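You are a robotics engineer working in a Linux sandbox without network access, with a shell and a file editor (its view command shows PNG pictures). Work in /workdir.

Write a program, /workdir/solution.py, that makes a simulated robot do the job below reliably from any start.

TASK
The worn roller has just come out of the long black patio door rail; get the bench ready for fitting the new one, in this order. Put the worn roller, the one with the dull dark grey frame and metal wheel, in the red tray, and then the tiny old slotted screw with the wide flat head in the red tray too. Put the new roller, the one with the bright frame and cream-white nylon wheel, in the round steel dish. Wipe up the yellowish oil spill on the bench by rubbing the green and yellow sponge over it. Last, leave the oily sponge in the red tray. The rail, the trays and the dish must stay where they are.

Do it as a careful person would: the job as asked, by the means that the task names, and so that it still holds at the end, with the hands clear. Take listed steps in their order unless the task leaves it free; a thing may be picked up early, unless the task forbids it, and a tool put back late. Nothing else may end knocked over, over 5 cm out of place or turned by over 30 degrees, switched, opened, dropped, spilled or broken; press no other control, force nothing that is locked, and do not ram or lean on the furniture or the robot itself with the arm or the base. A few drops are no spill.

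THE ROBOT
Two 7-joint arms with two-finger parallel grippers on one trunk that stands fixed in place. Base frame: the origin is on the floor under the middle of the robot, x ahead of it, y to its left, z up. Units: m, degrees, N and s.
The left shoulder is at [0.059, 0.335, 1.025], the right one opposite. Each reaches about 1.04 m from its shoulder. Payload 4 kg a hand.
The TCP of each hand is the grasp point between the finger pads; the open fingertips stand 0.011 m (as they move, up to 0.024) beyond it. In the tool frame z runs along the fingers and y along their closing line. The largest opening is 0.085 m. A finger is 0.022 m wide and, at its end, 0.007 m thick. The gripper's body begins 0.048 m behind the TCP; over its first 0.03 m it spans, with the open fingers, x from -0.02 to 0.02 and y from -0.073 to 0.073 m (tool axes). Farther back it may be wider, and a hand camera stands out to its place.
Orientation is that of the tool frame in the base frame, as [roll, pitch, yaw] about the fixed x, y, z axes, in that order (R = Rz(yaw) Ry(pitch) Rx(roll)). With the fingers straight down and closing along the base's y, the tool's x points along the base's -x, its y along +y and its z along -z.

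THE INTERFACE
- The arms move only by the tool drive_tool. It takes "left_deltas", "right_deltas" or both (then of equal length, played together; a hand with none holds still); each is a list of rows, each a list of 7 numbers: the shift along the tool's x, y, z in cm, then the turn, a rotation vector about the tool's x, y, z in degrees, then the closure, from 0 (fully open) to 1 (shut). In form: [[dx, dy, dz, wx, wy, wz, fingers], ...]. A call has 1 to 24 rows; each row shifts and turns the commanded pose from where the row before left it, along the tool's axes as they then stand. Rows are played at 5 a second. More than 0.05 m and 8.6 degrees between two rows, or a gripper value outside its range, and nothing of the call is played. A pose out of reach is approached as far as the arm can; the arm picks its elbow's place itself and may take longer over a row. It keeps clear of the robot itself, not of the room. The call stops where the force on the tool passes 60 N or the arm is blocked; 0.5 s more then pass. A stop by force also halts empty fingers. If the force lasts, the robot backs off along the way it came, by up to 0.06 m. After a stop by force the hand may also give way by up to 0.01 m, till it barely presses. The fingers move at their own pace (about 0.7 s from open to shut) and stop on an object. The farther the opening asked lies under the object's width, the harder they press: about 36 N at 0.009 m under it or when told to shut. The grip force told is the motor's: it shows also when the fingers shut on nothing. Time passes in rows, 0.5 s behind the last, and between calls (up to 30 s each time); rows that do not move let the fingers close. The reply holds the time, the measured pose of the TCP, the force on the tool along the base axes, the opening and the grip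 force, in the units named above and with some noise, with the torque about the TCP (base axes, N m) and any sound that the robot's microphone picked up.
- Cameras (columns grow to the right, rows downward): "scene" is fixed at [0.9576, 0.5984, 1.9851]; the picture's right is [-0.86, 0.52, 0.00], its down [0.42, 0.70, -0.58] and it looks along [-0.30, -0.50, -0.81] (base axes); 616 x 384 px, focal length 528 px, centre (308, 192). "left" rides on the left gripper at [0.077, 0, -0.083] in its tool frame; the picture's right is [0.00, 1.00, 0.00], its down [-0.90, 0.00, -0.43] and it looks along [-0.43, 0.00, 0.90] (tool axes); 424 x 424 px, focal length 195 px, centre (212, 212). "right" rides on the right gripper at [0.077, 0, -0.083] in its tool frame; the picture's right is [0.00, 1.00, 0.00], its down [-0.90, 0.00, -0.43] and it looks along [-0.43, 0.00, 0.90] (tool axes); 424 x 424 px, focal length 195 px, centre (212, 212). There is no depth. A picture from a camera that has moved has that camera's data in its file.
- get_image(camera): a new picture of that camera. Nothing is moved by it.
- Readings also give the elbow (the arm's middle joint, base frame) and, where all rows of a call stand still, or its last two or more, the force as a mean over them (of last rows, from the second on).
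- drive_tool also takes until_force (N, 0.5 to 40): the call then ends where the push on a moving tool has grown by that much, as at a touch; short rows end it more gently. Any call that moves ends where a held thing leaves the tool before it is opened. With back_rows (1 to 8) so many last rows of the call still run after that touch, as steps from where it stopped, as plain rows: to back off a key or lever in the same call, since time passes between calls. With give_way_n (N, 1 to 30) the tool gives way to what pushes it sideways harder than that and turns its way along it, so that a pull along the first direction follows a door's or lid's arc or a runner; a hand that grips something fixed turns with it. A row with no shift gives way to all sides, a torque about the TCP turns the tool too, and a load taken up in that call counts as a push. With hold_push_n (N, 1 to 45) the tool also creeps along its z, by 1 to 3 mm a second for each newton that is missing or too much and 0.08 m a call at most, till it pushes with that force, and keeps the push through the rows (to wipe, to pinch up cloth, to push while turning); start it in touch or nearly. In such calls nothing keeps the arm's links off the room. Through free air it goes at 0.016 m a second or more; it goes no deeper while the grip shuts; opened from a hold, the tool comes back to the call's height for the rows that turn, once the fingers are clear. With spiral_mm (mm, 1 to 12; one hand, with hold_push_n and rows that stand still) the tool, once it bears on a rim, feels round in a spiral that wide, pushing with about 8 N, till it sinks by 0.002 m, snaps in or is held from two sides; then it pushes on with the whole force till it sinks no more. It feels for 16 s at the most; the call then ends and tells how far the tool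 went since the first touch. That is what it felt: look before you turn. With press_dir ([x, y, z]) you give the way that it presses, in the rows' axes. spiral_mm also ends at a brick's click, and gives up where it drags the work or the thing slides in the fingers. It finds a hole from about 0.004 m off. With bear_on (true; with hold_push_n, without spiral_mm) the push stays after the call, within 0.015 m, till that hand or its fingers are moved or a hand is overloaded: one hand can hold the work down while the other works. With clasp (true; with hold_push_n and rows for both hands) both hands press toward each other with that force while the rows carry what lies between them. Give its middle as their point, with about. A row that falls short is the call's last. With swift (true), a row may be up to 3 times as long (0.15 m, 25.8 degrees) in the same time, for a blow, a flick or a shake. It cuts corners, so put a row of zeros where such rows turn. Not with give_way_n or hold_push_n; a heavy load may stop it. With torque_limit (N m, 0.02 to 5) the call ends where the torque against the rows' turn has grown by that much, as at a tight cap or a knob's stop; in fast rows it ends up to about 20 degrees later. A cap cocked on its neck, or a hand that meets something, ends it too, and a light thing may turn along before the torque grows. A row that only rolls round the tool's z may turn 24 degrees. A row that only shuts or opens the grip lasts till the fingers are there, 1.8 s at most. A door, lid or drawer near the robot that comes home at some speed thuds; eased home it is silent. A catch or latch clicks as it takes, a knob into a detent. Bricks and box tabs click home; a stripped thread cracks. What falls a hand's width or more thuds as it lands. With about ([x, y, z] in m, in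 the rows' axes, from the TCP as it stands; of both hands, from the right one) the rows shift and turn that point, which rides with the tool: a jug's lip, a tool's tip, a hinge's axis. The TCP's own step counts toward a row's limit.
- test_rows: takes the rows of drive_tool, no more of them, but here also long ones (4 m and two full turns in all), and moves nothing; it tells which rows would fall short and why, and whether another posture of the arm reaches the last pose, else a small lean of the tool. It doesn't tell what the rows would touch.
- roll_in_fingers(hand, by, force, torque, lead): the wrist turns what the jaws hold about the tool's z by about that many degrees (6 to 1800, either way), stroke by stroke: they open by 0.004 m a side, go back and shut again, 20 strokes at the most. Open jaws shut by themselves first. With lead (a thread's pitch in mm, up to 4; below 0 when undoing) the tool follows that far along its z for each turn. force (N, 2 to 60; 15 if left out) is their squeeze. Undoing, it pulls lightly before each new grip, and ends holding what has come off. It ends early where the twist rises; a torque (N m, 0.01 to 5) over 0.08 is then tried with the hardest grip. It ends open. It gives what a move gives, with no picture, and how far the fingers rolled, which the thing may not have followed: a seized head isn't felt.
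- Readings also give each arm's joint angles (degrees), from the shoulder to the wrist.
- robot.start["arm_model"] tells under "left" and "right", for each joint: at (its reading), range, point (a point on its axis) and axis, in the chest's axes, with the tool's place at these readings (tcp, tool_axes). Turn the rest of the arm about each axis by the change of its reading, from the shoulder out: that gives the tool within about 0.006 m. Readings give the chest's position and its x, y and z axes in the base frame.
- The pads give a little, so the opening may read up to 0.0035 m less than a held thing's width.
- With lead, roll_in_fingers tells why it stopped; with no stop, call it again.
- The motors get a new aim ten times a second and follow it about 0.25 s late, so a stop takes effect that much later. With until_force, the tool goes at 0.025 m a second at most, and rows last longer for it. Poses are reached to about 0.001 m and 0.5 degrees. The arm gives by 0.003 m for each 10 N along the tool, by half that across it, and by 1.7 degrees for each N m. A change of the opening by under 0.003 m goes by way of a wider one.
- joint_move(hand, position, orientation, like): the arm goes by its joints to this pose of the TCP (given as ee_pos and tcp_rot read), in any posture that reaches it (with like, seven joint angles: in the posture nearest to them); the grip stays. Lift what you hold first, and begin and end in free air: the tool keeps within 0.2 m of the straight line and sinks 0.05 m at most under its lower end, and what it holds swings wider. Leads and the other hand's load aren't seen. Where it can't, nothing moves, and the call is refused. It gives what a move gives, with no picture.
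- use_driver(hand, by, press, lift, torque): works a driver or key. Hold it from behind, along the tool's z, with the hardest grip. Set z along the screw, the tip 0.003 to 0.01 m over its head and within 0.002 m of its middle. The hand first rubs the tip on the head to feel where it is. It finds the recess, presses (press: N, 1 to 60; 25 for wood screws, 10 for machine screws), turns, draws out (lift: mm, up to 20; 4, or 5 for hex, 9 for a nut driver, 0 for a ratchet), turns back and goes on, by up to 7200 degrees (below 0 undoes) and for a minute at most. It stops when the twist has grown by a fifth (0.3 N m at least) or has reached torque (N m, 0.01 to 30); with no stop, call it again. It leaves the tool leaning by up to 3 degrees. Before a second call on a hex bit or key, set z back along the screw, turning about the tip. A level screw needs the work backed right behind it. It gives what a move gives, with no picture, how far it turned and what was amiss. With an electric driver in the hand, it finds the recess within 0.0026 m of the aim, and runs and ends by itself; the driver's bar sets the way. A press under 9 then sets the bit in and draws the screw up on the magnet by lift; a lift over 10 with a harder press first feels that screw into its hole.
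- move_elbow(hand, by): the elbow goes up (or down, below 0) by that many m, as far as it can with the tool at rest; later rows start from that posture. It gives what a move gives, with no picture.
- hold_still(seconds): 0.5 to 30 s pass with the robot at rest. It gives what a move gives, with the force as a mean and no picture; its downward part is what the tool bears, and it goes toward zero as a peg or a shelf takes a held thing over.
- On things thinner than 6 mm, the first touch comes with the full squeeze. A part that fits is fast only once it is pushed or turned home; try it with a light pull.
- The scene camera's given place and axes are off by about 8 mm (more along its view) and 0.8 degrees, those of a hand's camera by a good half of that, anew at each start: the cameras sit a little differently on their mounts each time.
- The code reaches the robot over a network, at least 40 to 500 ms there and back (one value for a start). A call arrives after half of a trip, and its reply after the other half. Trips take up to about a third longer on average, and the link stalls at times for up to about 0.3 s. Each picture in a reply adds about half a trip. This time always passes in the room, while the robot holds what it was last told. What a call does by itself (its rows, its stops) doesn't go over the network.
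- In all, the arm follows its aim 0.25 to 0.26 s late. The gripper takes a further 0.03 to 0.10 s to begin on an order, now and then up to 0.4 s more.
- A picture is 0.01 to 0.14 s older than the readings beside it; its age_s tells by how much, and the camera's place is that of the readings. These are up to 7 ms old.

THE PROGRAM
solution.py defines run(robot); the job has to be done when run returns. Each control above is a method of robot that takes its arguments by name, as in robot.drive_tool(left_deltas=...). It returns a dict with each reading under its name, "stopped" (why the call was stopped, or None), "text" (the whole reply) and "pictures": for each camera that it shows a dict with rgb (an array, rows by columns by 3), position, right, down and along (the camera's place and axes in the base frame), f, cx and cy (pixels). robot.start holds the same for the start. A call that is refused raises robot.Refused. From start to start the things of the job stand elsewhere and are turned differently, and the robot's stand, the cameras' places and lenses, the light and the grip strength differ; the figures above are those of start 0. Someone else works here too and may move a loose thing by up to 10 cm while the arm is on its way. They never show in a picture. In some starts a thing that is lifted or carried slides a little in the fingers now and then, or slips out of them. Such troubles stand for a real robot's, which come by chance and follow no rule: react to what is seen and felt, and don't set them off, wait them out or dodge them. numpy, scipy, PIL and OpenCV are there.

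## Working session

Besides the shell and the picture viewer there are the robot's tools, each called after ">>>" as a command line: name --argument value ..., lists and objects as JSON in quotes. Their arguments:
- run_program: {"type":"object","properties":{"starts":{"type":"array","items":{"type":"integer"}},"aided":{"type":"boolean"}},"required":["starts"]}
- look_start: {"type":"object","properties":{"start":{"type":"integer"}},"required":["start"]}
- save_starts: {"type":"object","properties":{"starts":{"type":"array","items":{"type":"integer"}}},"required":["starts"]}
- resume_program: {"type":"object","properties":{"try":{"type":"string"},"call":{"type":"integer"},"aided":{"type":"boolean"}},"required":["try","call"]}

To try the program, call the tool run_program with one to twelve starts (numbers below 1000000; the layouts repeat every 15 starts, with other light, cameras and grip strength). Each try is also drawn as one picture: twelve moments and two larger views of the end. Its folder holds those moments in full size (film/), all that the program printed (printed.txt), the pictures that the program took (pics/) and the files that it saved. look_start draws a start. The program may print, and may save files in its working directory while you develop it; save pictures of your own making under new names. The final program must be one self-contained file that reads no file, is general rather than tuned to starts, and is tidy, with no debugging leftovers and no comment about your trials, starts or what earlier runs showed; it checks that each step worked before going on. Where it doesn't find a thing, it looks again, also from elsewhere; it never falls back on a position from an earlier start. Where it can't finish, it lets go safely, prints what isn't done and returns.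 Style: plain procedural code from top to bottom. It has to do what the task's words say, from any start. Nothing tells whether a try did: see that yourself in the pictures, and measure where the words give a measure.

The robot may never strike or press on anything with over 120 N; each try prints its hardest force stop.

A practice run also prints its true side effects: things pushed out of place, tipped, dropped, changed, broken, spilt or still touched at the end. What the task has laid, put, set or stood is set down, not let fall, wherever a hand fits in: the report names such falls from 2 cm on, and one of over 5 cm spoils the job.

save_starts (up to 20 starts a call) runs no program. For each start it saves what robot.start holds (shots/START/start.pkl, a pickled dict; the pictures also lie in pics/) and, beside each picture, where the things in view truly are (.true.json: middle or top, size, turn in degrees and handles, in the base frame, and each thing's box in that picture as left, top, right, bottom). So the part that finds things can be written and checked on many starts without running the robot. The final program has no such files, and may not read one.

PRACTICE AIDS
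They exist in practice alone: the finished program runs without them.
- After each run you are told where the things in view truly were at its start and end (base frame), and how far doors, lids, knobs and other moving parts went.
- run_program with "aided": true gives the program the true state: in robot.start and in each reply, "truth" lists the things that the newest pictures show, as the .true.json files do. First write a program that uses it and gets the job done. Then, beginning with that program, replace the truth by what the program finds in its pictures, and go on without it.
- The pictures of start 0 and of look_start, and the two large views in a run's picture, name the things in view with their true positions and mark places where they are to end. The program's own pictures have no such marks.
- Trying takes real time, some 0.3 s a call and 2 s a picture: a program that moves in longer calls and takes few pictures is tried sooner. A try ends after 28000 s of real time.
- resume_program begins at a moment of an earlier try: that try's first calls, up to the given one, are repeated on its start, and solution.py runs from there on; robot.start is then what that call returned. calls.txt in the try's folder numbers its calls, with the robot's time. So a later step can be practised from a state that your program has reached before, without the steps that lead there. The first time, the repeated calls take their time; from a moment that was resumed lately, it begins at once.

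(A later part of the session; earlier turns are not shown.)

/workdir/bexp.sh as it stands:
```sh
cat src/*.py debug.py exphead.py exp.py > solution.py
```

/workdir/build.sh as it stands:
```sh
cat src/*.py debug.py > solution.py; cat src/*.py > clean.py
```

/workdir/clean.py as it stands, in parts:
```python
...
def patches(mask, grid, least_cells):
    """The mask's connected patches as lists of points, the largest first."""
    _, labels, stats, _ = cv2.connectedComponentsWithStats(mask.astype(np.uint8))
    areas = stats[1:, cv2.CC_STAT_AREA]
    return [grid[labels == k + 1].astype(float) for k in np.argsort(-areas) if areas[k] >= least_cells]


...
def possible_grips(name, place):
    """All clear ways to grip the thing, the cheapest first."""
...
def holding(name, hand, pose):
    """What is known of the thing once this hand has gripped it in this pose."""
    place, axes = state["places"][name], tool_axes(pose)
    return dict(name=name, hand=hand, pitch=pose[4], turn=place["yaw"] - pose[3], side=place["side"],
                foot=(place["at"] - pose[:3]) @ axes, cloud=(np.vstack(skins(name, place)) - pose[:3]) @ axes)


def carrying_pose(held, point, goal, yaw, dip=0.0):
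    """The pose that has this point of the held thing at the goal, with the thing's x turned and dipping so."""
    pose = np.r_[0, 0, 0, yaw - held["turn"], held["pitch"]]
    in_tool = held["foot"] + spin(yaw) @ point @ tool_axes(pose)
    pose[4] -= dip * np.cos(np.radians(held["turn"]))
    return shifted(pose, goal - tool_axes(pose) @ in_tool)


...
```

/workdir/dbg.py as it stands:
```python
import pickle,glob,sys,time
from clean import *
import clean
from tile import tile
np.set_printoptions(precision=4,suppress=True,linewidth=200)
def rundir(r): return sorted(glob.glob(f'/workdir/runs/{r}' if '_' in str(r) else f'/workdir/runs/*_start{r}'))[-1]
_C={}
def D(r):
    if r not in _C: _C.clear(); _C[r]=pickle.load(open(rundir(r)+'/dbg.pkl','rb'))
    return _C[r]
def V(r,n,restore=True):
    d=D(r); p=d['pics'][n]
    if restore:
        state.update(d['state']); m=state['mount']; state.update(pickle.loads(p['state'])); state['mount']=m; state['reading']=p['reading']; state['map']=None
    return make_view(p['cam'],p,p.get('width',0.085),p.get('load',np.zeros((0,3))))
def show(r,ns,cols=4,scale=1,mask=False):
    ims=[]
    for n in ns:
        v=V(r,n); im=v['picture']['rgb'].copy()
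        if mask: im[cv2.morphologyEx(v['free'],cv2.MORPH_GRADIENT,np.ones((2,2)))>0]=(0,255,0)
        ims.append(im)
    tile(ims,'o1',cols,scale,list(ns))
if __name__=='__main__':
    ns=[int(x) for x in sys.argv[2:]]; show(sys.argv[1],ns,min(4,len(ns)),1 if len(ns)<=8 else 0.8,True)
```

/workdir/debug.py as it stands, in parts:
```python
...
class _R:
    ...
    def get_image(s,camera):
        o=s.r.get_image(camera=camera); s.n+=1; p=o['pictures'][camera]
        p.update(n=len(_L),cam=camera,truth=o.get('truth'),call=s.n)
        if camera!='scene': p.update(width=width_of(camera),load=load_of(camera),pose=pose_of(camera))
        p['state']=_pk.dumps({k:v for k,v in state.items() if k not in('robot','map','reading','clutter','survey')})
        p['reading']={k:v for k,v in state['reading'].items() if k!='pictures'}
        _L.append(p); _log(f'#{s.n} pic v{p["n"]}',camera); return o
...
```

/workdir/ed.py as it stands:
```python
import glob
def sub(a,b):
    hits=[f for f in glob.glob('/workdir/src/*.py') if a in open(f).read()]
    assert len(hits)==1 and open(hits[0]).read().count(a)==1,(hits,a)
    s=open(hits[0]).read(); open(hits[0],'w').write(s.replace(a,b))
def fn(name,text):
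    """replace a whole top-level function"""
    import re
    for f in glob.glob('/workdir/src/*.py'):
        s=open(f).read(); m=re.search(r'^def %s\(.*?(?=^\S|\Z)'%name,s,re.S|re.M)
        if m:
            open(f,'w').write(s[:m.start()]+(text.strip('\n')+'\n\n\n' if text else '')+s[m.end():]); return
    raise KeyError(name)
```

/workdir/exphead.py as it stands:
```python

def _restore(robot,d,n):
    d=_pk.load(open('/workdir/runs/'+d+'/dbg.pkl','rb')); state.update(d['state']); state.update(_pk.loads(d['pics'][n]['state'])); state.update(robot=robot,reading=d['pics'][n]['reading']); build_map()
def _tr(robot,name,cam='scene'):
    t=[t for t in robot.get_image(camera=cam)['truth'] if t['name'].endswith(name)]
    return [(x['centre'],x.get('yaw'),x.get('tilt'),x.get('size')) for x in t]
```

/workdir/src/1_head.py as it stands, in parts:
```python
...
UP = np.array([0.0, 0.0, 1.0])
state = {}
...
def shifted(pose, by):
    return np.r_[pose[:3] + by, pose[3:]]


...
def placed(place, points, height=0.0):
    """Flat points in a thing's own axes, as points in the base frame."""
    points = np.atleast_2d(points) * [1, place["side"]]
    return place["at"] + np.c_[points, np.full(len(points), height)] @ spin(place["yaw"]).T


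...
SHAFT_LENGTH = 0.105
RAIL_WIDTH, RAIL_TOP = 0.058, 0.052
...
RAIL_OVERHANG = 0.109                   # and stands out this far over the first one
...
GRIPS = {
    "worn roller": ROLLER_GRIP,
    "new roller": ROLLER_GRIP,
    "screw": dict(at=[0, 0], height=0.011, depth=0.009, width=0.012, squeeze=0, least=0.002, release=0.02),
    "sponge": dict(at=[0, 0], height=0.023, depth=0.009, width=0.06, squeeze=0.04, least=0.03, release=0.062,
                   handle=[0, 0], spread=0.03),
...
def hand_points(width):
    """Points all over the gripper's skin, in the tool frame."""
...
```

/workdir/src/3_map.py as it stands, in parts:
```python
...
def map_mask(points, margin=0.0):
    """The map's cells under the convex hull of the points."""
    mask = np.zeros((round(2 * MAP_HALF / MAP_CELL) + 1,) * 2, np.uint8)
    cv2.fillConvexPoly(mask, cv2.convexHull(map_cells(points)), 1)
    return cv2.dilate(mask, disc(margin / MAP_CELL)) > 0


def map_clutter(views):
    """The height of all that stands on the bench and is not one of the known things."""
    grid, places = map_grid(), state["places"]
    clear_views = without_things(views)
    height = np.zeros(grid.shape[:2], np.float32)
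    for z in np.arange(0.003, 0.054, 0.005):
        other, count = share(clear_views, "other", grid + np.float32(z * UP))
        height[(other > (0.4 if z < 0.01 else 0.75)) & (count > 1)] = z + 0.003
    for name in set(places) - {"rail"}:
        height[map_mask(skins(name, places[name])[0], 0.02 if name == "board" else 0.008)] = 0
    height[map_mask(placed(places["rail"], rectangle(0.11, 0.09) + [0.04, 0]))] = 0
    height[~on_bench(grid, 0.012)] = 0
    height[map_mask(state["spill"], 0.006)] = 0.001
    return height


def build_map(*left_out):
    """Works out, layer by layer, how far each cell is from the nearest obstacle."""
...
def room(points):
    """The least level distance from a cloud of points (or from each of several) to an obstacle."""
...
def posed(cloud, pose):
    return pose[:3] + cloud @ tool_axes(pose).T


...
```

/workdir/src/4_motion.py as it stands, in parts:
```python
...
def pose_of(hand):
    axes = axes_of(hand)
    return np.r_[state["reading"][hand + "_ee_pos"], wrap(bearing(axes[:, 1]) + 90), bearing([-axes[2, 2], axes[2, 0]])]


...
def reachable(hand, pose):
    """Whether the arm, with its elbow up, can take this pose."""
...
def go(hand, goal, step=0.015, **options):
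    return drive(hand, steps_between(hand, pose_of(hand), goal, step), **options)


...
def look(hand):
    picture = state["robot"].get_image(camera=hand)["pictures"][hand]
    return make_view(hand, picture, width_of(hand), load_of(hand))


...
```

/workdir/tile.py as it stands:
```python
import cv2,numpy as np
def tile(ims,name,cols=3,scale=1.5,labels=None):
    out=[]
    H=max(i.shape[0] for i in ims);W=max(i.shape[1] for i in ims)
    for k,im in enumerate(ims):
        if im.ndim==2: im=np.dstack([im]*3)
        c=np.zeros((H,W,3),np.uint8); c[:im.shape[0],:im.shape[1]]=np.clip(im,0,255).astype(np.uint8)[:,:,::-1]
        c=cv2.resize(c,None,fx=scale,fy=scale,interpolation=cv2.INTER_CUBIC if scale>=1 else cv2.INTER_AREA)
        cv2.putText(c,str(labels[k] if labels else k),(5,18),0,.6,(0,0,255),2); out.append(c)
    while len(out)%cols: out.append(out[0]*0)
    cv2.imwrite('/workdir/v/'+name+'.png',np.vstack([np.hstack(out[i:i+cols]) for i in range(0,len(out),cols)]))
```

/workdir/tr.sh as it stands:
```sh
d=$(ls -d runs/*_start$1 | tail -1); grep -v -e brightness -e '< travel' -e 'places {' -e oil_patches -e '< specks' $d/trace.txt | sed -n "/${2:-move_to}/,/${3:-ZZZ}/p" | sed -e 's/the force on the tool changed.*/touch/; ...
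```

View /workdir/v/o1.png

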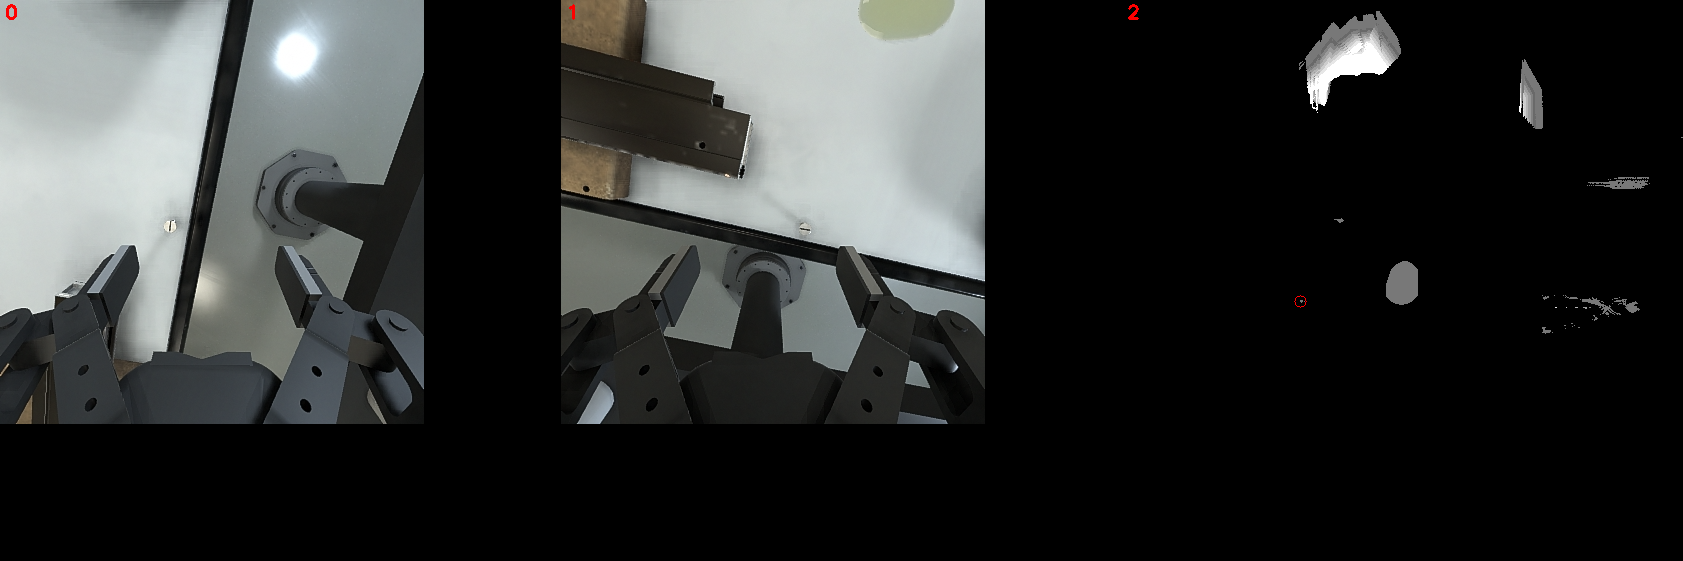

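```bash
cd /workdir && cat > /tmp/a.py <<'E'
import sys; sys.path.insert(0,'/workdir')
from dbg import *
v=V(13,17)
print(state['places'])
build_map('screwdriver')
grips=possible_grips('screwdriver',state['places']['screwdriver'])
rail=state['places']['rail']
for g in grips[:40]:
    held=holding('screwdriver',g['hand'],g['pose']); hand=g['hand']
    hp=hand_points(GRIPS["screwdriver"]["width"])
    deep, beyond = RAIL_OVERHANG - 0.013, -RAIL_WIDTH / 2 - 0.015
    out,slant=0.03,15
    stations = [(deep, RAIL_WIDTH / 2 + 0.02, 0), (deep, beyond, 0), (deep - 0.03, beyond, 10),
                    (0, beyond + 0.005, 0.7 * slant), (-out, beyond, slant)]
    poses = [carrying_pose(held, [SHAFT_LENGTH, 0, 0.0135], placed(rail, [along, across], 0.0045)[0],
                               rail["yaw"] - 90 + trail, 6.0) for along, across, trail in stations]
    print(hand,g['pose'],[(int(reachable(hand,p)),round(float(room(posed(hp,p)+0.002*UP)),3),round(float(room(posed(held['cloud'],p)+0.002*UP)),3)) for p in poses],poses[1])
print([ (t['name'],t['centre'],t.get('yaw'),t.get('size')) for t in D(13)['pics'][0]['truth']])
show(13,[0,7,9,10,15,16],3,1)
E
python /tmp/a.py
```

```text
{'red tray': {'at': array([0.6803, 0.1695, 0.8597]), 'side': 1, 'score': np.float64(0.603143609614115), 'yaw': np.float64(89.99713909936122)}, 'dish': {'at': array([ 0.481 , -0.2566,  0.8597]), 'side': 1, 'score': np.float64(0.43790782290393326), 'yaw': 0.0}, 'rail': {'at': array([0.4787, 0.0478, 0.8597]), 'yaw': np.float64(89.58848552988806), 'side': 1, 'edge': np.float64(0.07800000000000003)}, 'board': {'at': array([0.489 , 0.2317, 0.8597]), 'yaw': np.float64(89.58848552988806), 'side': 1, 'edge': np.float64(0.07800000000000003)}, 'blue tray': {'at': array([0.8354, 0.006 , 0.8597]), 'side': 1, 'score':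 np.float64(0.5040436138986396), 'yaw': np.float64(-179.95031682406034)}, 'sponge': {'at': array([0.8331, 0.1633, 0.8597]), 'side': 1, 'score': np.float64(0.47244323347652223), 'yaw': np.float64(-0.686856095455397)}, 'screwdriver': {'at': array([ 0.7494, -0.246 ,  0.8597]), 'side': 1, 'score': np.float64(0.7056418317509472), 'yaw': np.float64(173.59457524881884)}, 'new roller': {'at': array([ 0.7661, -0.1052,  0.8597]), 'side': 1, 'score': np.float64(0.3690375143634725), 'yaw': np.float64(101.17906846923245)}, 'worn roller': {'at': array([0.6811, 0.1268, 0.8637]), 'side': 1, 'score': np.float64(0.459531158428124), 'yaw': np.float64(-45.6373012114733)}}
right [  0.7998  -0.2517   0.8887 353.5946  16.    ] [(1, 0.124, 0.008), (1, 0.03, 0.0), (1, 0.046, 0.026), (1, 0.062, 0.037), (1, 0.066, 0.058)] [  0.3702   0.1446   0.8959 179.5885  22.    ]
right [  0.7986  -0.2516   0.8889 353.5946  20.    ] [(1, 0.124, 0.008), (1, 0.03, 0.0), (1, 0.044, 0.026), (1, 0.058, 0.037), (1, 0.065, 0.058)] [  0.3714   0.1446   0.896  179.5885  26.    ]
right [  0.801   -0.2518   0.8883 353.5946  12.    ] [(1, 0.124, 0.008), (1, 0.03, 0.0), (1, 0.05, 0.026), (1, 0.064, 0.037), (1, 0.071, 0.058)] [  0.369    0.1446   0.8957 179.5885  18.    ]
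right [  0.7973  -0.2514   0.889  353.5946  24.    ] [(1, 0.122, 0.008), (1, 0.028, 0.0), (1, 0.04, 0.026), (1, 0.056, 0.037), (1, 0.062, 0.058)] [  0.3727   0.1446   0.8959 179.5885  30.    ]
right [  0.796   -0.2513   0.8889 353.5946  28.    ] [(1, 0.12, 0.008), (1, 0.028, 0.0), (1, 0.038, 0.026), (1, 0.052, 0.037), (0, 0.059, 0.058)] [  0.374    0.1445   0.8957 179.5885  34.    ]
right [  0.7954  -0.2512   0.8888 353.5946  32.    ] [(1, 0.12, 0.008), (1, 0.028, 0.0), (1, 0.034, 0.026), (1, 0.048, 0.037), (0, 0.056, 0.058)] [  0.3746   0.1445   0.8955 179.5885  38.    ]
right [  0.7954  -0.2512   0.8885 353.5946  36.    ] [(1, 0.122, 0.008), (0, 0.028, 0.0), (0, 0.03, 0.026), (1, 0.044, 0.037), (0, 0.052, 0.058)] [  0.3745   0.1445   0.8952 179.5885  42.    ]
right [  0.7953  -0.2512   0.8881 353.5946  40.    ] [(1, 0.122, 0.008), (0, 0.03, 0.0), (0, 0.026, 0.026), (0, 0.04, 0.037), (0, 0.049, 0.058)] [  0.3747   0.1445   0.8948 179.5885  46.    ]
right [  0.7951  -0.2512   0.8875 353.5946  44.    ] [(1, 0.068, 0.008), (0, 0.0, 0.0), (0, 0.0, 0.026), (0, 0.0, 0.037), (0, 0.022, 0.058)] [  0.3748   0.1445   0.8942 179.5885  50.    ]
right [  0.7949  -0.2511   0.8868 353.5946  48.    ] [(1, 0.056, 0.008), (0, 0.0, 0.0), (0, 0.0, 0.026), (0, 0.0, 0.037), (0, 0.01, 0.058)] [  0.3749   0.1445   0.8935 179.5885  54.    ]
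right [  0.7948  -0.2511   0.8861 353.5946  52.    ] [(0, 0.042, 0.008), (0, 0.0, 0.0), (0, 0.0, 0.026), (0, 0.0, 0.037), (0, 0.008, 0.058)] [  0.3749   0.1445   0.8927 179.5885  58.    ]
right [  0.7949  -0.2511   0.8852 353.5946  56.    ] [(0, 0.026, 0.008), (0, 0.0, 0.0), (0, 0.0, 0.026), (0, 0.0, 0.037), (0, 0.004, 0.058)] [  0.3747   0.1445   0.8919 179.5885  62.    ]
right [  0.7953  -0.2512   0.8842 353.5946  60.    ] [(0, 0.026, 0.008), (0, 0.0, 0.0), (0, 0.0, 0.026), (0, 0.0, 0.037), (0, 0.002, 0.058)] [  0.3742   0.1445   0.8909 179.5885  66.    ]
[('worn door roller', [0.468, 0.083, 0.918], -70.0, [0.056, 0.029, 0.013]), ('red scrap tray', [0.68, 0.17, 0.875], -90.0, [0.15, 0.12, 0.03]), ('new nylon roller', [0.766, -0.104, 0.867], 102.0, [0.056, 0.029, 0.013]), ('parts dish', [0.482, -0.257, 0.882], -159.0, [0.15, 0.146, 0.043]), ('sponge', [0.83, 0.163, 0.876], None, None), ('patio door rail', [0.479, 0.47, 0.898], -90.0, [0.841, 0.058, 0.027]), ('direction switch', [0.419, -0.506, 0.885], None, None), ('torque collar', [0.451, -0.456, 0.885], None, None), ('driver chuck', [0.453, -0.429, 0.885], None, None), ('cordless driver', [0.499, -0.52, 0.885], 86.0, [0.1, 0.05, 0.153]), ('driver trigger', [0.489, -0.494, 0.885], None, None), ('orange front battery latch', [0.593, -0.498, 0.885], None, None), ('orange-latched battery', [0.583, -0.526, 0.885], 86.0, [0.054, 0.05, 0.052]), ('deck board offcut', [0.488, 0.234, 0.872], -90.0, [0.15, 0.165, 0.024]), ("worn wheel at the rail's vice end", [0.452, 0.099, 0.918], None, None)]
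```

View /workdir/v/o1.png

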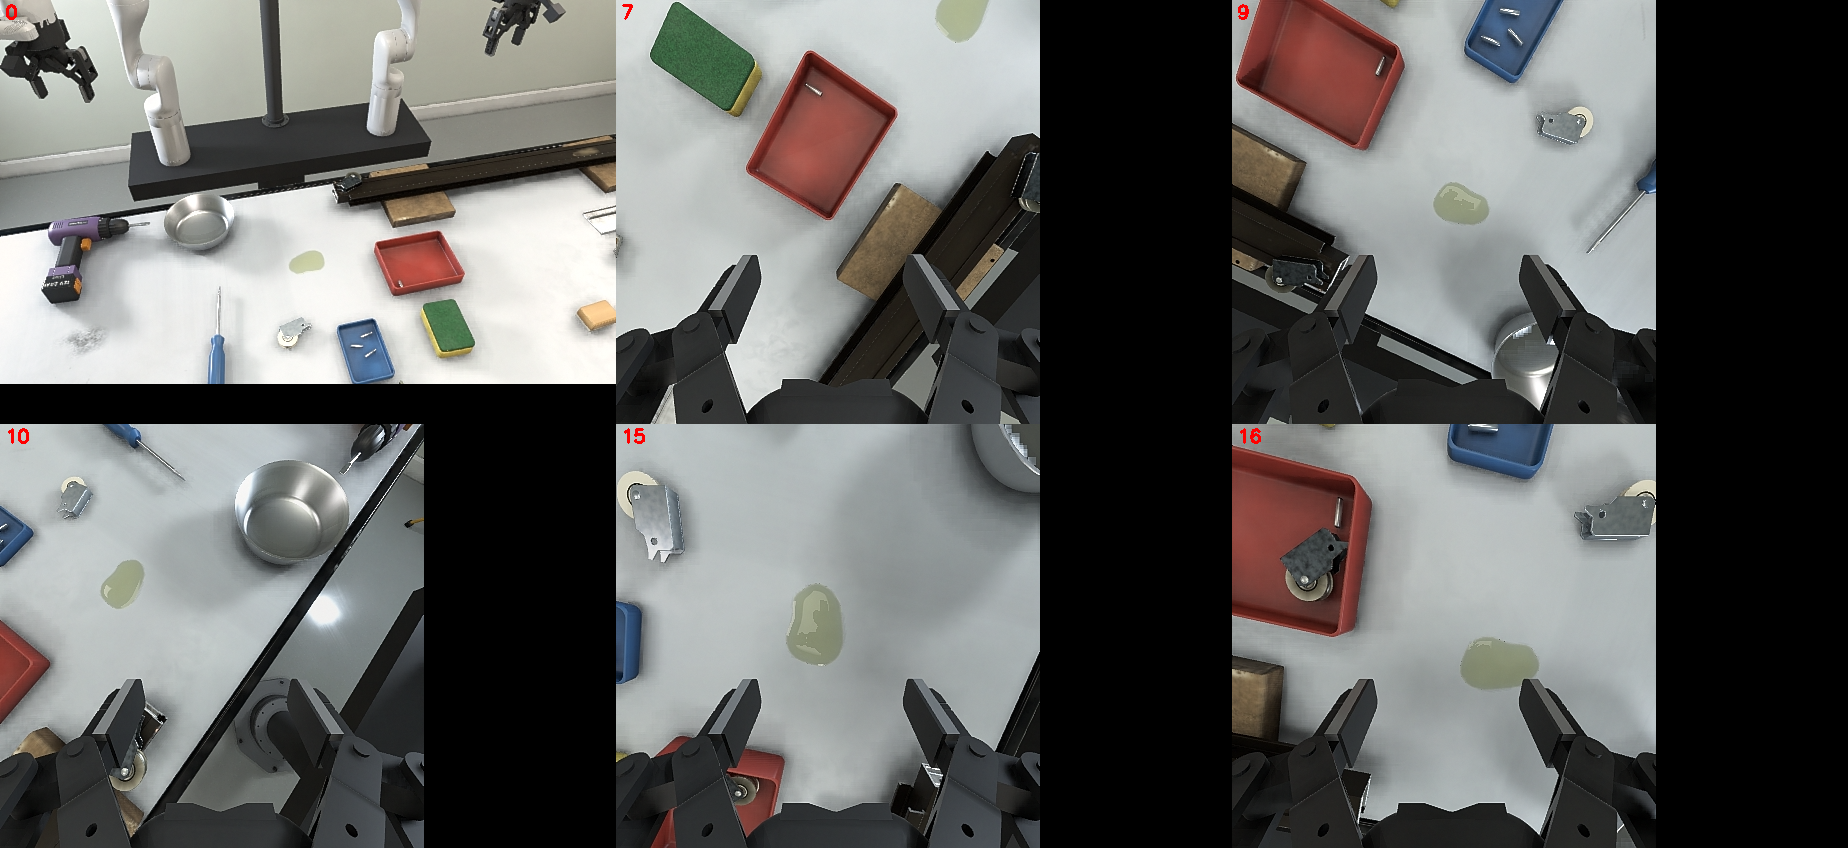

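```bash
cd /workdir && python - <<'E'
from ed import *
sub("[(deep, RAIL_WIDTH / 2 + 0.02, 0), (deep, beyond, 0), (deep - 0.03, beyond, 10),","[(deep, RAIL_WIDTH / 2 + 0.02, 4), (deep, beyond, 4), (deep - 0.03, beyond, 10),")
sub("""    height[map_mask(state["spill"], 0.006)] = 0.001
""","""    for patch in patches(height > 0, grid, 1):
        if np.ptp(patch, axis=0).max() < 0.02:
            height[map_mask(patch)] = 0
    height[map_mask(state["spill"], 0.006)] = 0.001
""")
E
sh build.sh
```

```text
(no output)
```

>>> run_program --starts '[13,14]' --aided true

```text
start 13: the program ran to its end; ended at 278 s after 127 calls; force stops 0; side effects: sponge was laid on the spill, not wiped over it; picture: runs/016_start13/film.png
truly, at the start (base frame, m): worn door roller middle [0.468, 0.083, 0.918], turned -70.0 degrees; red scrap tray middle [0.68, 0.17, 0.875], turned -90.0 degrees; new nylon roller middle [0.766, -0.104, 0.867], turned 102.0 degrees; parts dish middle [0.482, -0.257, 0.882], turned -159.0 degrees; sponge middle [0.83, 0.163, 0.876]; worn wheel at the rail's vice end middle [0.452, 0.099, 0.918], turned to 0.0 degrees (shut 0.0, open 360.0); deck board offcut middle [0.488, 0.234, 0.872], turned -90.0 degrees; driver chuck middle [0.453, -0.429, 0.885], turned to -0.0 degrees (shut 0.0, open 360.0); torque collar middle [0.451, -0.456, 0.885], turned to 80.0 degrees (shut 0.0, open 240.0); driver trigger middle [0.489, -0.494, 0.885], slid to -0.0 (shut 0.0, open 0.008); direction switch middle [0.419, -0.506, 0.885], slid to 0.014 (shut 0.0, open 0.014); cordless driver middle [0.499, -0.52, 0.885], turned 86.0 degrees; orange front battery latch middle [0.593, -0.498, 0.885], turned to -0.0 degrees (shut 0.0, open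 7.0); nylon roller wheel middle [0.78, -0.123, 0.867], turned to -0.0 degrees (shut 0.0, open 360.0)
truly, at the end (base frame, m): worn door roller middle [0.683, 0.132, 0.871], turned -45.0 degrees; red scrap tray middle [0.68, 0.17, 0.875], turned -90.0 degrees; new nylon roller middle [0.766, -0.104, 0.867], turned 102.0 degrees; parts dish middle [0.482, -0.257, 0.882], turned -159.0 degrees; sponge middle [0.83, 0.163, 0.876]; direction switch middle [0.419, -0.506, 0.885], slid to 0.014 (shut 0.0, open 0.014); patio door rail middle [0.479, 0.47, 0.898], turned -90.0 degrees; torque collar middle [0.451, -0.456, 0.885], turned to 80.0 degrees (shut 0.0, open 240.0); driver chuck middle [0.453, -0.429, 0.885], turned to -0.0 degrees (shut 0.0, open 360.0); cordless driver middle [0.499, -0.52, 0.885], turned 86.0 degrees; driver trigger middle [0.489, -0.494, 0.885], slid to -0.0 (shut 0.0, open 0.008); orange front battery latch middle [0.593, -0.498, 0.885], turned to -0.0 degrees (shut 0.0, open 7.0); orange-latched battery middle [0.583, -0.526, 0.885], turned 86.0 degrees; deck board offcut middle [0.488, 0.234, 0.872], turned -90.0 degrees
truly, parts that move: worn wheel at the rail's vice end turns from 0 (shut) to 360 (open) degrees: 0 at the start, 0 to 1.5 on the way, 1.5 at the end; driver chuck turns from 0 (shut) to 360 (open) degrees: -0 at the start, -0 to -0 on the way, -0 at the end; torque collar turns from 0 (shut) to 240 (open) degrees: 80 at the start, 80 to 80 on the way, 80 at the end; driver trigger slides from 0 (shut) to 8 (open) mm: -0 at the start, -0 to -0 on the way, -0 at the end; direction switch slides from 0 (shut) to 14 (open) mm: 14 at the start, 14 to 14 on the way, 14 at the end; orange front battery latch turns from 0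 (shut) to 7 (open) degrees: -0 at the start, -0 to -0 on the way, -0 at the end; nylon roller wheel turns from 0 (shut) to 360 (open) degrees: -0 at the start, -0 to -0 on the way, -0 at the end; pliers handle turns from 0 (shut) to 26 (open) degrees: 11 at the start, 11 to 11 on the way, 11 at the end
Stopped: the screw is nowhere to be seen. Not done: screw into the red tray; new roller into the dish; wiping up the oil; sponge into the red tray.

start 14: the program ran to its end; ended at 469 s after 190 calls; force stops 0; side effects: none; picture: runs/016_start14/film.png
truly, at the start (base frame, m): worn door roller middle [0.568, 0.133, 0.918], turned -70.0 degrees; red scrap tray middle [0.78, 0.22, 0.875], turned -90.0 degrees; old slotted screw middle [0.517, 0.036, 0.868], turned 93.0 degrees; new nylon roller middle [0.993, -0.087, 0.867], turned 128.0 degrees; parts dish middle [0.576, -0.211, 0.882], turned -73.0 degrees; sponge middle [0.82, 0.07, 0.876]; worn wheel at the rail's vice end middle [0.552, 0.149, 0.918], turned to 0.0 degrees (shut 0.0, open 360.0); deck board offcut middle [0.588, 0.284, 0.872], turned -90.0 degrees; patio door rail middle [0.579, 0.52, 0.898], turned -90.0 degrees; driver chuck middle [0.553, -0.379, 0.885], turned to -0.0 degrees (shut 0.0, open 360.0)
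truly, at the end (base frame, m): worn door roller middle [0.764, 0.197, 0.871], turned 0.0 degrees; red scrap tray middle [0.78, 0.22, 0.875], turned -90.0 degrees; old slotted screw middle [0.815, 0.203, 0.872], turned 108.0 degrees; new nylon roller middle [0.572, -0.217, 0.871], turned 180.0 degrees; parts dish middle [0.576, -0.211, 0.882], turned -73.0 degrees; sponge middle [0.772, 0.259, 0.88]; direction switch middle [0.519, -0.456, 0.885], slid to 0.014 (shut 0.0, open 0.014); torque collar middle [0.551, -0.406, 0.885], turned to 80.0 degrees (shut 0.0, open 240.0); patio door rail middle [0.579, 0.52, 0.898], turned -90.0 degrees; driver chuck middle [0.553, -0.379, 0.885], turned to -0.0 degrees (shut 0.0, open 360.0); cordless driver middle [0.599, -0.47, 0.885], turned 86.0 degrees; driver trigger middle [0.589, -0.444, 0.885], slid to -0.0 (shut 0.0, open 0.008); deck board offcut middle [0.588, 0.284, 0.872], turned -90.0 degrees; orange-latched battery middle [0.683, -0.476, 0.885], turned 86.0 degrees; orange front battery latch middle [0.693, -0.448, 0.885], turned to -0.0 degrees (shut 0.0, open 7.0)
truly, parts that move: worn wheel at the rail's vice end turns from 0 (shut) to 360 (open) degrees: 0 at the start, 0 to 2.4 on the way, 2.4 at the end; driver chuck turns from 0 (shut) to 360 (open) degrees: -0 at the start, -0 to -0 on the way, -0 at the end; direction switch slides from 0 (shut) to 14 (open) mm: 14 at the start, 14 to 14 on the way, 14 at the end; torque collar turns from 0 (shut) to 240 (open) degrees: 80 at the start, 80 to 80 on the way, 80 at the end; driver trigger slides from 0 (shut) to 8 (open) mm: -0 at the start, -0 to -0 on the way, -0 at the end; orange front battery latch turns from 0 (shut) to 7 (open) degrees: -0 at the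 start, -0 to -0 on the way, -0 at the end; nylon roller wheel turns from 0 (shut) to 360 (open) degrees: -0 at the start, -0.8 to 0.5 on the way, 0.1 at the end; pliers handle turns from 0 (shut) to 26 (open) degrees: 11 at the start, 11 to 11 on the way, 11 at the end
The job is done.
```

```bash
cd /workdir && sh tr.sh 13 sweep_under | grep -v 'spot screwdriver' | head -70
```

```text
> sweep_under_rail
 > pick_up screwdriver rail
 < plan_grip screwdriver rail => {hand=right pose=[ 0.7996 -0.252 0.8887 353.5461 16. ] opening=0.056 way=[-0.2739 0.031 0.9613] cost=16.18 goal=rail} 
 #52 left 14 t 134.2 [0.3607, 0.4552, 1.1602] F [-0.5, -0.1, -0.8] w 0.0854 g 0.1 
 #53 right 14 t 137.8 [0.7769, -0.2508, 0.9988] F [-0.1, 0.6, 0.2] w 0.0849 g 0.1 
 #54 pic v15 right
 < plan_grip screwdriver rail => {hand=right pose=[ 0.7997 -0.2517 0.8887 352.899 16. ] opening=0.056 way=[-0.2735 0.0341 0.9613] cost=8.241 goal=rail} 
 #55 right 3 t 139.4 [0.7862, -0.2498, 0.9378] F [-0.2, 0.3, 0.0] w 0.0849 g 0.2 
 #56 pic v16 right
 < plan_grip screwdriver rail => {hand=right pose=[ 0.7994 -0.2517 0.8887 352.9722 16. ] opening=0.056 way=[-0.2736 0.0337 0.9613] cost=8.219 goal=rail} 
 > close_on screwdriver {hand=right pose=[ 0.7994 -0.2517 0.8887 352.9722 16. ] opening=0.056 way=[-0.2736 0.0337 0.9613] cost=8.219 goal=rail}
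 #57 right 3 t 141.1 [0.7862, -0.2496, 0.937] F [-0.8, -0.5, -0.5] w 0.0568 g 0.0 
 #58 right 1 t 141.8 [0.7861, -0.2496, 0.9371] F [-0.2, 0.1, -1.2] w 0.0568 g 0.1 
 #59 right 7 uf=5 t 143.8 [0.7948, -0.2511, 0.9101] F [-0.2, 0.3, -0.1] w 0.0568 g 0.1 
 #60 right 1 uf=6 t 144.6 [0.7941, -0.2514, 0.9082] F [-0.3, 0.3, -0.1] w 0.0568 g 0.0 
 #61 right 6 uf=4 t 146.3 [0.7987, -0.2511, 0.8879] F [-0.2, -0.3, 0.2] w 0.0559 g 0.1 
 #62 right 6 t 149.1 [0.7988, -0.2507, 0.8879] F [0.8, 0.4, 0.7] w 0.0255 g 37.5 
 #63 right 6 t 150.8 [0.7853, -0.248, 0.937] F [0.1, -0.1, -0.5] w 0.0255 g 37.4 
 < close_on => True (16.8s)
 < pick_up => rail (31.7s)
 > sweep right [[ 0.2781 0.1323 0.895 -176.1466 22.0001],[ 0.3711 0.1322 0.895 -176.1466 22.0001],[ 0.3731 0.0863 0.895 -170.1466 22.0001],[ 0.3682 0.019 0.895 -169.6466 
 #64 right 24 t 156.3 [0.3752, 0.0577, 0.972] F [-0.6, -0.4, -0.4] w 0.0255 g 37.1 
 #65 right 8 t 158.5 [0.277, 0.1322, 0.9589] F [0.6, -0.2, -0.6] w 0.0255 g 37.1 
 #66 right 7 t 160.4 [0.2788, 0.1299, 0.9021] F [-0.1, 0.4, -1.0] w 0.0255 g 36.8 
 #67 right 2 uf=6 t 161.4 [0.2782, 0.1326, 0.8953] F [0.2, 0.1, -0.8] w 0.0255 g 37.3 
 #68 right 24 uf=4 t 166.4 [0.3576, 0.133, 0.8943] F [0.2, -0.3, 0.5] w 0.0255 g 37.2  row 22 : touch
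 #69 right 20 t 171.0 [0.2772, 0.1334, 0.8959] F [-0.5, -0.2, -0.7] w 0.0255 g 37.0 
 #70 right 8 t 173.1 [0.2674, 0.1311, 0.9567] F [0.2, -0.3, -1.2] w 0.0255 g 37.0 
 < sweep => None (34.8s)
 > move_to screwdriver home
 > deliver home
 > set_down [ 0.7989 -0.251 0.8879 -6.4812 16.0001]
 #71 right 24 t 178.8 [0.7181, -0.1904, 0.962] F [0.4, 0.0, -2.1] w 0.0255 g 37.4 
 #72 right 8 t 180.9 [0.7976, -0.2528, 0.9325] F [0.7, -0.3, -1.2] w 0.0255 g 37.4 
 #73 right 1 uf=6 t 181.7 [0.7994, -0.2505, 0.9321] F [-0.4, 0.0, -0.9] w 0.0255 g 37.3 
 #74 right 7 uf=4 t 183.6 [0.8002, -0.2503, 0.9011] F [-0.3, 0.4, -0.6] w 0.0255 g 37.1 
 #75 right 9 uf=3 t 185.8 [0.8009, -0.2504, 0.8927] F [-0.2, -0.4, 0.5] w 0.0255 g 37.6  row 8 : touch
 #76 right 5 t 187.3 [0.8011, -0.2506, 0.893] F [0.0, -0.4, -0.2] w 0.036 g 0.1 
 #77 right 5 t 188.8 [0.8001, -0.2501, 0.9521] F [0.4, 0.5, 0.2] w 0.036 g 0.0 
 < set_down => None (25.0s)
 < deliver => None (25.1s)
 > look_after screwdriver
 #78 right 3 t 190.8 [0.7997, -0.2513, 0.9517] F [0.5, -0.5, -0.5] w 0.0854 g 0.0 
 #79 pic v17 right
 < look_after => None 
 < move_to => None (28.0s)
 > search screw [ 0.4789 -0.0125 0.8597]
 #80 right 11 t 193.9 [0.4834, -0.0496, 1.0012] F [1.1, 1.1, 0.1] w 0.0854 g 0.0 
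 #81 pic v18 right
 #82 right 14 t 197.3 [0.4387, -0.0013, 0.9992] F [0.0, -0.2, -0.1] w 0.0854 g 0.0 
 #83 pic v19 right
 < spot screw [v18,v19] [ 0.4789 -0.0125 0.8597] 0.19 => None 
 #84 right 18 t 201.7 [0.4036, -0.2753, 1.0215] F [-0.5, 1.3, -0.6] w 0.0854 g 0.1 
 #85 pic v20 right
 #86 right 13 t 205.2 [0.6114, -0.3642, 1.0281] F [0.1, 0.2, 0.6] w 0.0854 g 0.0 
 #87 pic v21 right
 #88 right 7 t 207.2 [0.8141, -0.2465, 1.0226] F [1.7, 0.3, -0.8] w 0.0854 g 0.1 
 #89 pic v22 right
 #90 right 8 t 209.5 [0.5976, -0.084, 1.0277] F [-0.2, -0.2, -0.4] w 0.0854 g 0.0 
 #91 pic v23 right
 #92 right 13 t 213.3 [0.4304, -0.1145, 1.0168] F [-0.1, 1.3, -1.0] w 0.0854 g 0.1 
 #93 pic v24 right
 #94 right 11 t 216.2 [0.3608, -0.4528, 1.1657] F [0.0, 0.3, 0.3] w 0.0854 g 0.0 
 #95 left 10 t 219.0 [0.3963, 0.1511, 1.021] F [-0.3, 0.2, -0.4] w 0.0854 g 0.2 
 #96 pic v25 left
 #97 left 12 t 222.2 [0.6239, 0.2393, 1.0308] F [-0.1, -1.0, -0.6] w 0.0854 g 0.1 
 #98 pic v26 left
 #99 left 8 t 224.6 [0.8157, 0.1231, 1.0197] F [-0.4, 0.6, -1.4] w 0.0854 g 0.0 
 #100 pic v27 left
 #101 left 8 t 227.0 [0.5913, -0.0401, 1.0288] F [0.0, 0.8, -0.7] w 0.0854 g 0.1 
```

View /workdir/runs/016_start14/film.png

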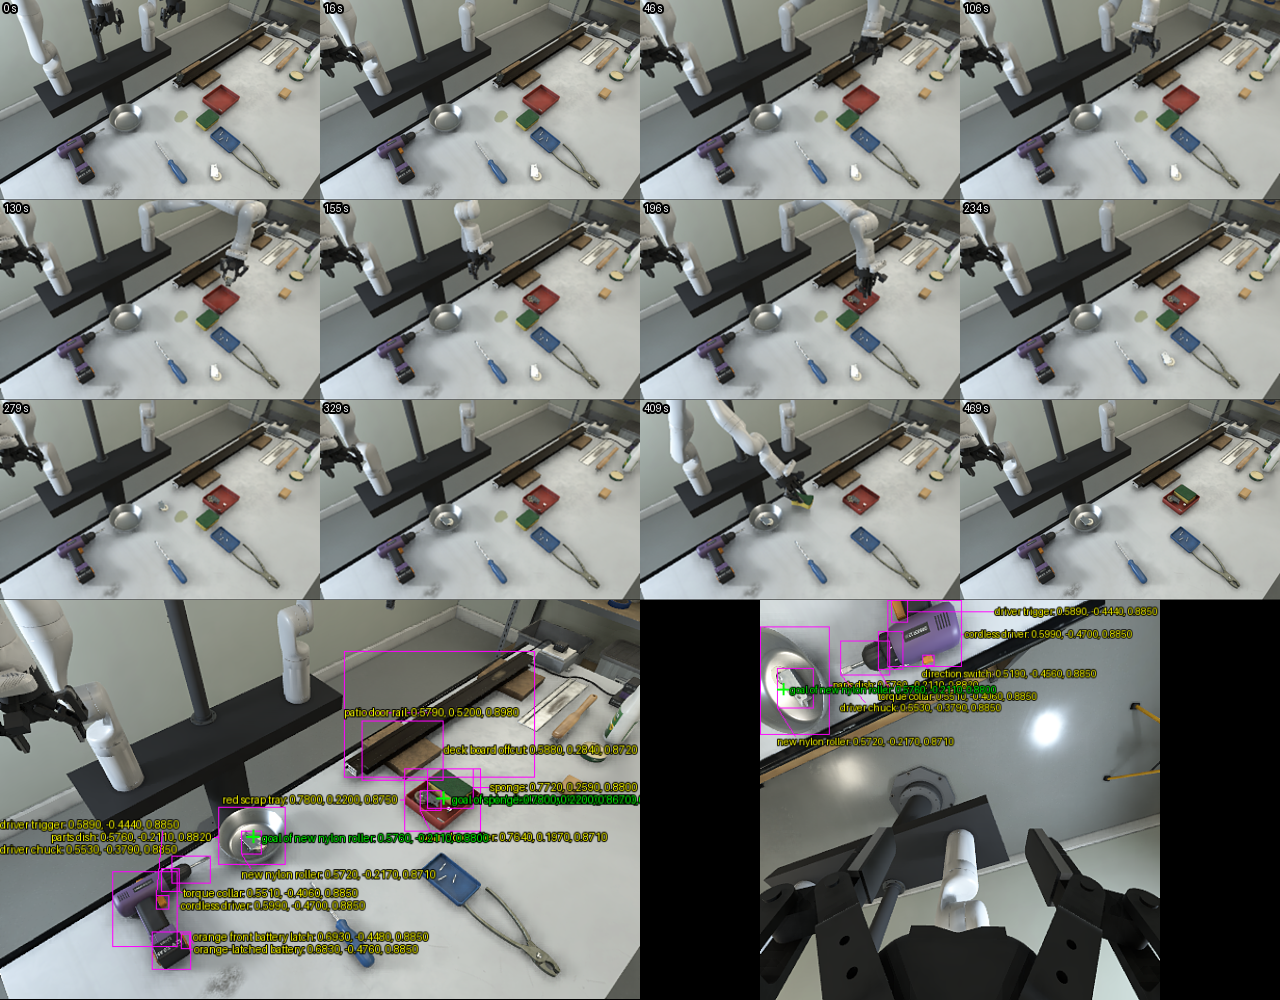

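```bash
cd /workdir && cat > exp.py <<'E'

def _run(robot):
    _restore(robot,'016_start13',16)
    state['reading']=robot.start; state['opening']['right']=0; state['working']=None
    look('right'); robot.get_image(camera='scene')
    state['map']=None
    for pose in ([0.36,0.27,0.91,-90,65],):
        pose=np.array(pose,float); print(reachable('left',pose))
    for k in range(6):
        go('right',shifted(pose_of('right'),np.array([0.002,0,0])),0.002)
        r=robot.hold_still(seconds=1); state['reading']=r
    look('right')
    for k in range(4):
        go('right',shifted(pose_of('right'),np.array([0,0,-0.0015])),0.002)
        r=robot.hold_still(seconds=1); state['reading']=r; print(r['right_ee_pos'],r['right_wrist_force'],r['right_wrist_torque'])
    look('right')
E
sh bexp.sh
```

```text
(no output)
```

>>> resume_program --try "016_start13" --call 68 --aided true

```text
start 13: the program ran to its end; ended at 192 s after 24 calls; force stops 0; side effects: screwdriver was pushed out of place; screwdriver is still touched; sponge was laid on the spill, not wiped over it; picture: runs/017_start13/film.png
truly, at the start (base frame, m): worn door roller middle [0.468, 0.083, 0.918], turned -70.0 degrees; red scrap tray middle [0.68, 0.17, 0.875], turned -90.0 degrees; new nylon roller middle [0.766, -0.104, 0.867], turned 102.0 degrees; parts dish middle [0.482, -0.257, 0.882], turned -159.0 degrees; sponge middle [0.83, 0.163, 0.876]; worn wheel at the rail's vice end middle [0.452, 0.099, 0.918], turned to 0.0 degrees (shut 0.0, open 360.0); deck board offcut middle [0.488, 0.234, 0.872], turned -90.0 degrees; driver chuck middle [0.453, -0.429, 0.885], turned to -0.0 degrees (shut 0.0, open 360.0); torque collar middle [0.451, -0.456, 0.885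], turned to 80.0 degrees (shut 0.0, open 240.0); driver trigger middle [0.489, -0.494, 0.885], slid to -0.0 (shut 0.0, open 0.008); direction switch middle [0.419, -0.506, 0.885], slid to 0.014 (shut 0.0, open 0.014); cordless driver middle [0.499, -0.52, 0.885], turned 86.0 degrees; orange front battery latch middle [0.593, -0.498, 0.885], turned to -0.0 degrees (shut 0.0, open 7.0); nylon roller wheel middle [0.78, -0.123, 0.867], turned to -0.0 degrees (shut 0.0, open 360.0)
truly, at the end (base frame, m): worn door roller middle [0.683, 0.132, 0.871], turned -45.0 degrees; red scrap tray middle [0.68, 0.17, 0.875], turned -90.0 degrees; new nylon roller middle [0.766, -0.104, 0.867], turned 102.0 degrees; parts dish middle [0.482, -0.257, 0.882], turned -159.0 degrees; sponge middle [0.83, 0.163, 0.876]; flat screwdriver middle [0.415, 0.136, 0.874], turned 3.0 degrees; deck board offcut middle [0.488, 0.234, 0.872], turned -90.0 degrees; patio door rail middle [0.479, 0.47, 0.898], turned -90.0 degrees; worn wheel at the rail's vice end middle [0.662, 0.14, 0.871], turned to 1.5 degrees (shut 0.0, open 360.0); deck board offcut middle [0.494, 0.772, 0.872], turned -86.0 degrees
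truly, parts that move: worn wheel at the rail's vice end turns from 0 (shut) to 360 (open) degrees: 0 at the start, 0 to 1.5 on the way, 1.5 at the end; driver chuck turns from 0 (shut) to 360 (open) degrees: -0 at the start, -0 to -0 on the way, -0 at the end; torque collar turns from 0 (shut) to 240 (open) degrees: 80 at the start, 80 to 80 on the way, 80 at the end; driver trigger slides from 0 (shut) to 8 (open) mm: -0 at the start, -0 to -0 on the way, -0 at the end; direction switch slides from 0 (shut) to 14 (open) mm: 14 at the start, 14 to 14 on the way, 14 at the end; orange front battery latch turns from 0 (shut) to 7 (open) degrees: -0 at the start, -0 to -0 on the way, -0 at the end; nylon roller wheel turns from 0 (shut) to 360 (open) degrees: -0 at the start, -0 to -0 on the way, -0 at the end; pliers handle turns from 0 (shut) to 26 (open) degrees: 11 at the start, 11 to 11 on the way, 11 at the end
True
[0.3688, 0.132, 0.8932] [-0.7, 0.3, 0.5] [0.03, 0.01, -0.02]
[0.3686, 0.132, 0.8931] [-1.9, 0.2, 2.9] [-0.02, -0.1, -0.04]
[0.3686, 0.132, 0.893] [-1.3, -0.5, 4.4] [0.02, -0.15, 0.0]
[0.3685, 0.1331, 0.8925] [-2.7, -2.1, 8.3] [-0.03, -0.17, -0.09]
```

```bash
cd /workdir && grep hold runs/017_start13/trace.txt | cut -c1-120; python dbg.py 13 0 1 3; python - <<'E'
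from dbg import *
for n in (0,2,3): print([t for t in D(13)['pics'][n]['truth'] if 'screwdriver' in t['name']])
print([t for t in D('016_start13')['pics'][16]['truth'] if 'screwdriver' in t['name']])
E
```

```text
#4 hold_ right 0  t 169.5 [0.3592, 0.1323, 0.8945] F [-0.1, 0.5, 0.1] w 0.0256 g 37.0 
#6 hold_ right 0  t 172.0 [0.3615, 0.1321, 0.8943] F [-0.3, 0.3, 1.2] w 0.0256 g 37.2 
#8 hold_ right 0  t 174.5 [0.3626, 0.1318, 0.8944] F [0.9, 0.6, -0.2] w 0.0256 g 37.4 
#10 hold_ right 0  t 177.0 [0.3652, 0.132, 0.8946] F [-0.4, -0.2, -1.2] w 0.0256 g 37.1 
#12 hold_ right 0  t 179.7 [0.3672, 0.1325, 0.8937] F [-0.2, -0.8, 0.2] w 0.0256 g 37.6 
#14 hold_ right 0  t 182.2 [0.3681, 0.1321, 0.8932] F [0.7, 1.2, -1.0] w 0.0256 g 36.9 
#17 hold_ right 0  t 184.6 [0.3688, 0.132, 0.8932] F [-0.7, 0.3, 0.5] w 0.0256 g 36.5 
#19 hold_ right 0  t 186.9 [0.3686, 0.132, 0.8931] F [-1.9, 0.2, 2.9] w 0.0256 g 37.6 
#21 hold_ right 0  t 189.2 [0.3686, 0.132, 0.893] F [-1.3, -0.5, 4.4] w 0.0256 g 37.1 
#23 hold_ right 0  t 191.5 [0.3685, 0.1331, 0.8925] F [-2.7, -2.1, 8.3] w 0.026 g 36.8 
[{'name': 'flat screwdriver', 'centre': [0.405, 0.136, 0.875], 'size': [0.21, 0.028, 0.028], 'yaw': 4.0, 'tilt': 23, 'foot_top_z': [0.846, 0.904]}]
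[{'name': 'flat screwdriver', 'centre': [0.415, 0.135, 0.874], 'size': [0.21, 0.028, 0.028], 'yaw': 4.0, 'tilt': 23, 'foot_top_z': [0.846, 0.902]}]
[{'name': 'flat screwdriver', 'centre': [0.415, 0.136, 0.874], 'size': [0.21, 0.028, 0.028], 'yaw': 3.0, 'tilt': 23, 'foot_top_z': [0.847, 0.901]}]
[{'name': 'flat screwdriver', 'centre': [0.751, -0.245, 0.873], 'size': [0.21, 0.028, 0.028], 'yaw': 173.0, 'tilt': 22, 'foot_top_z': [0.855, 0.891]}]
```

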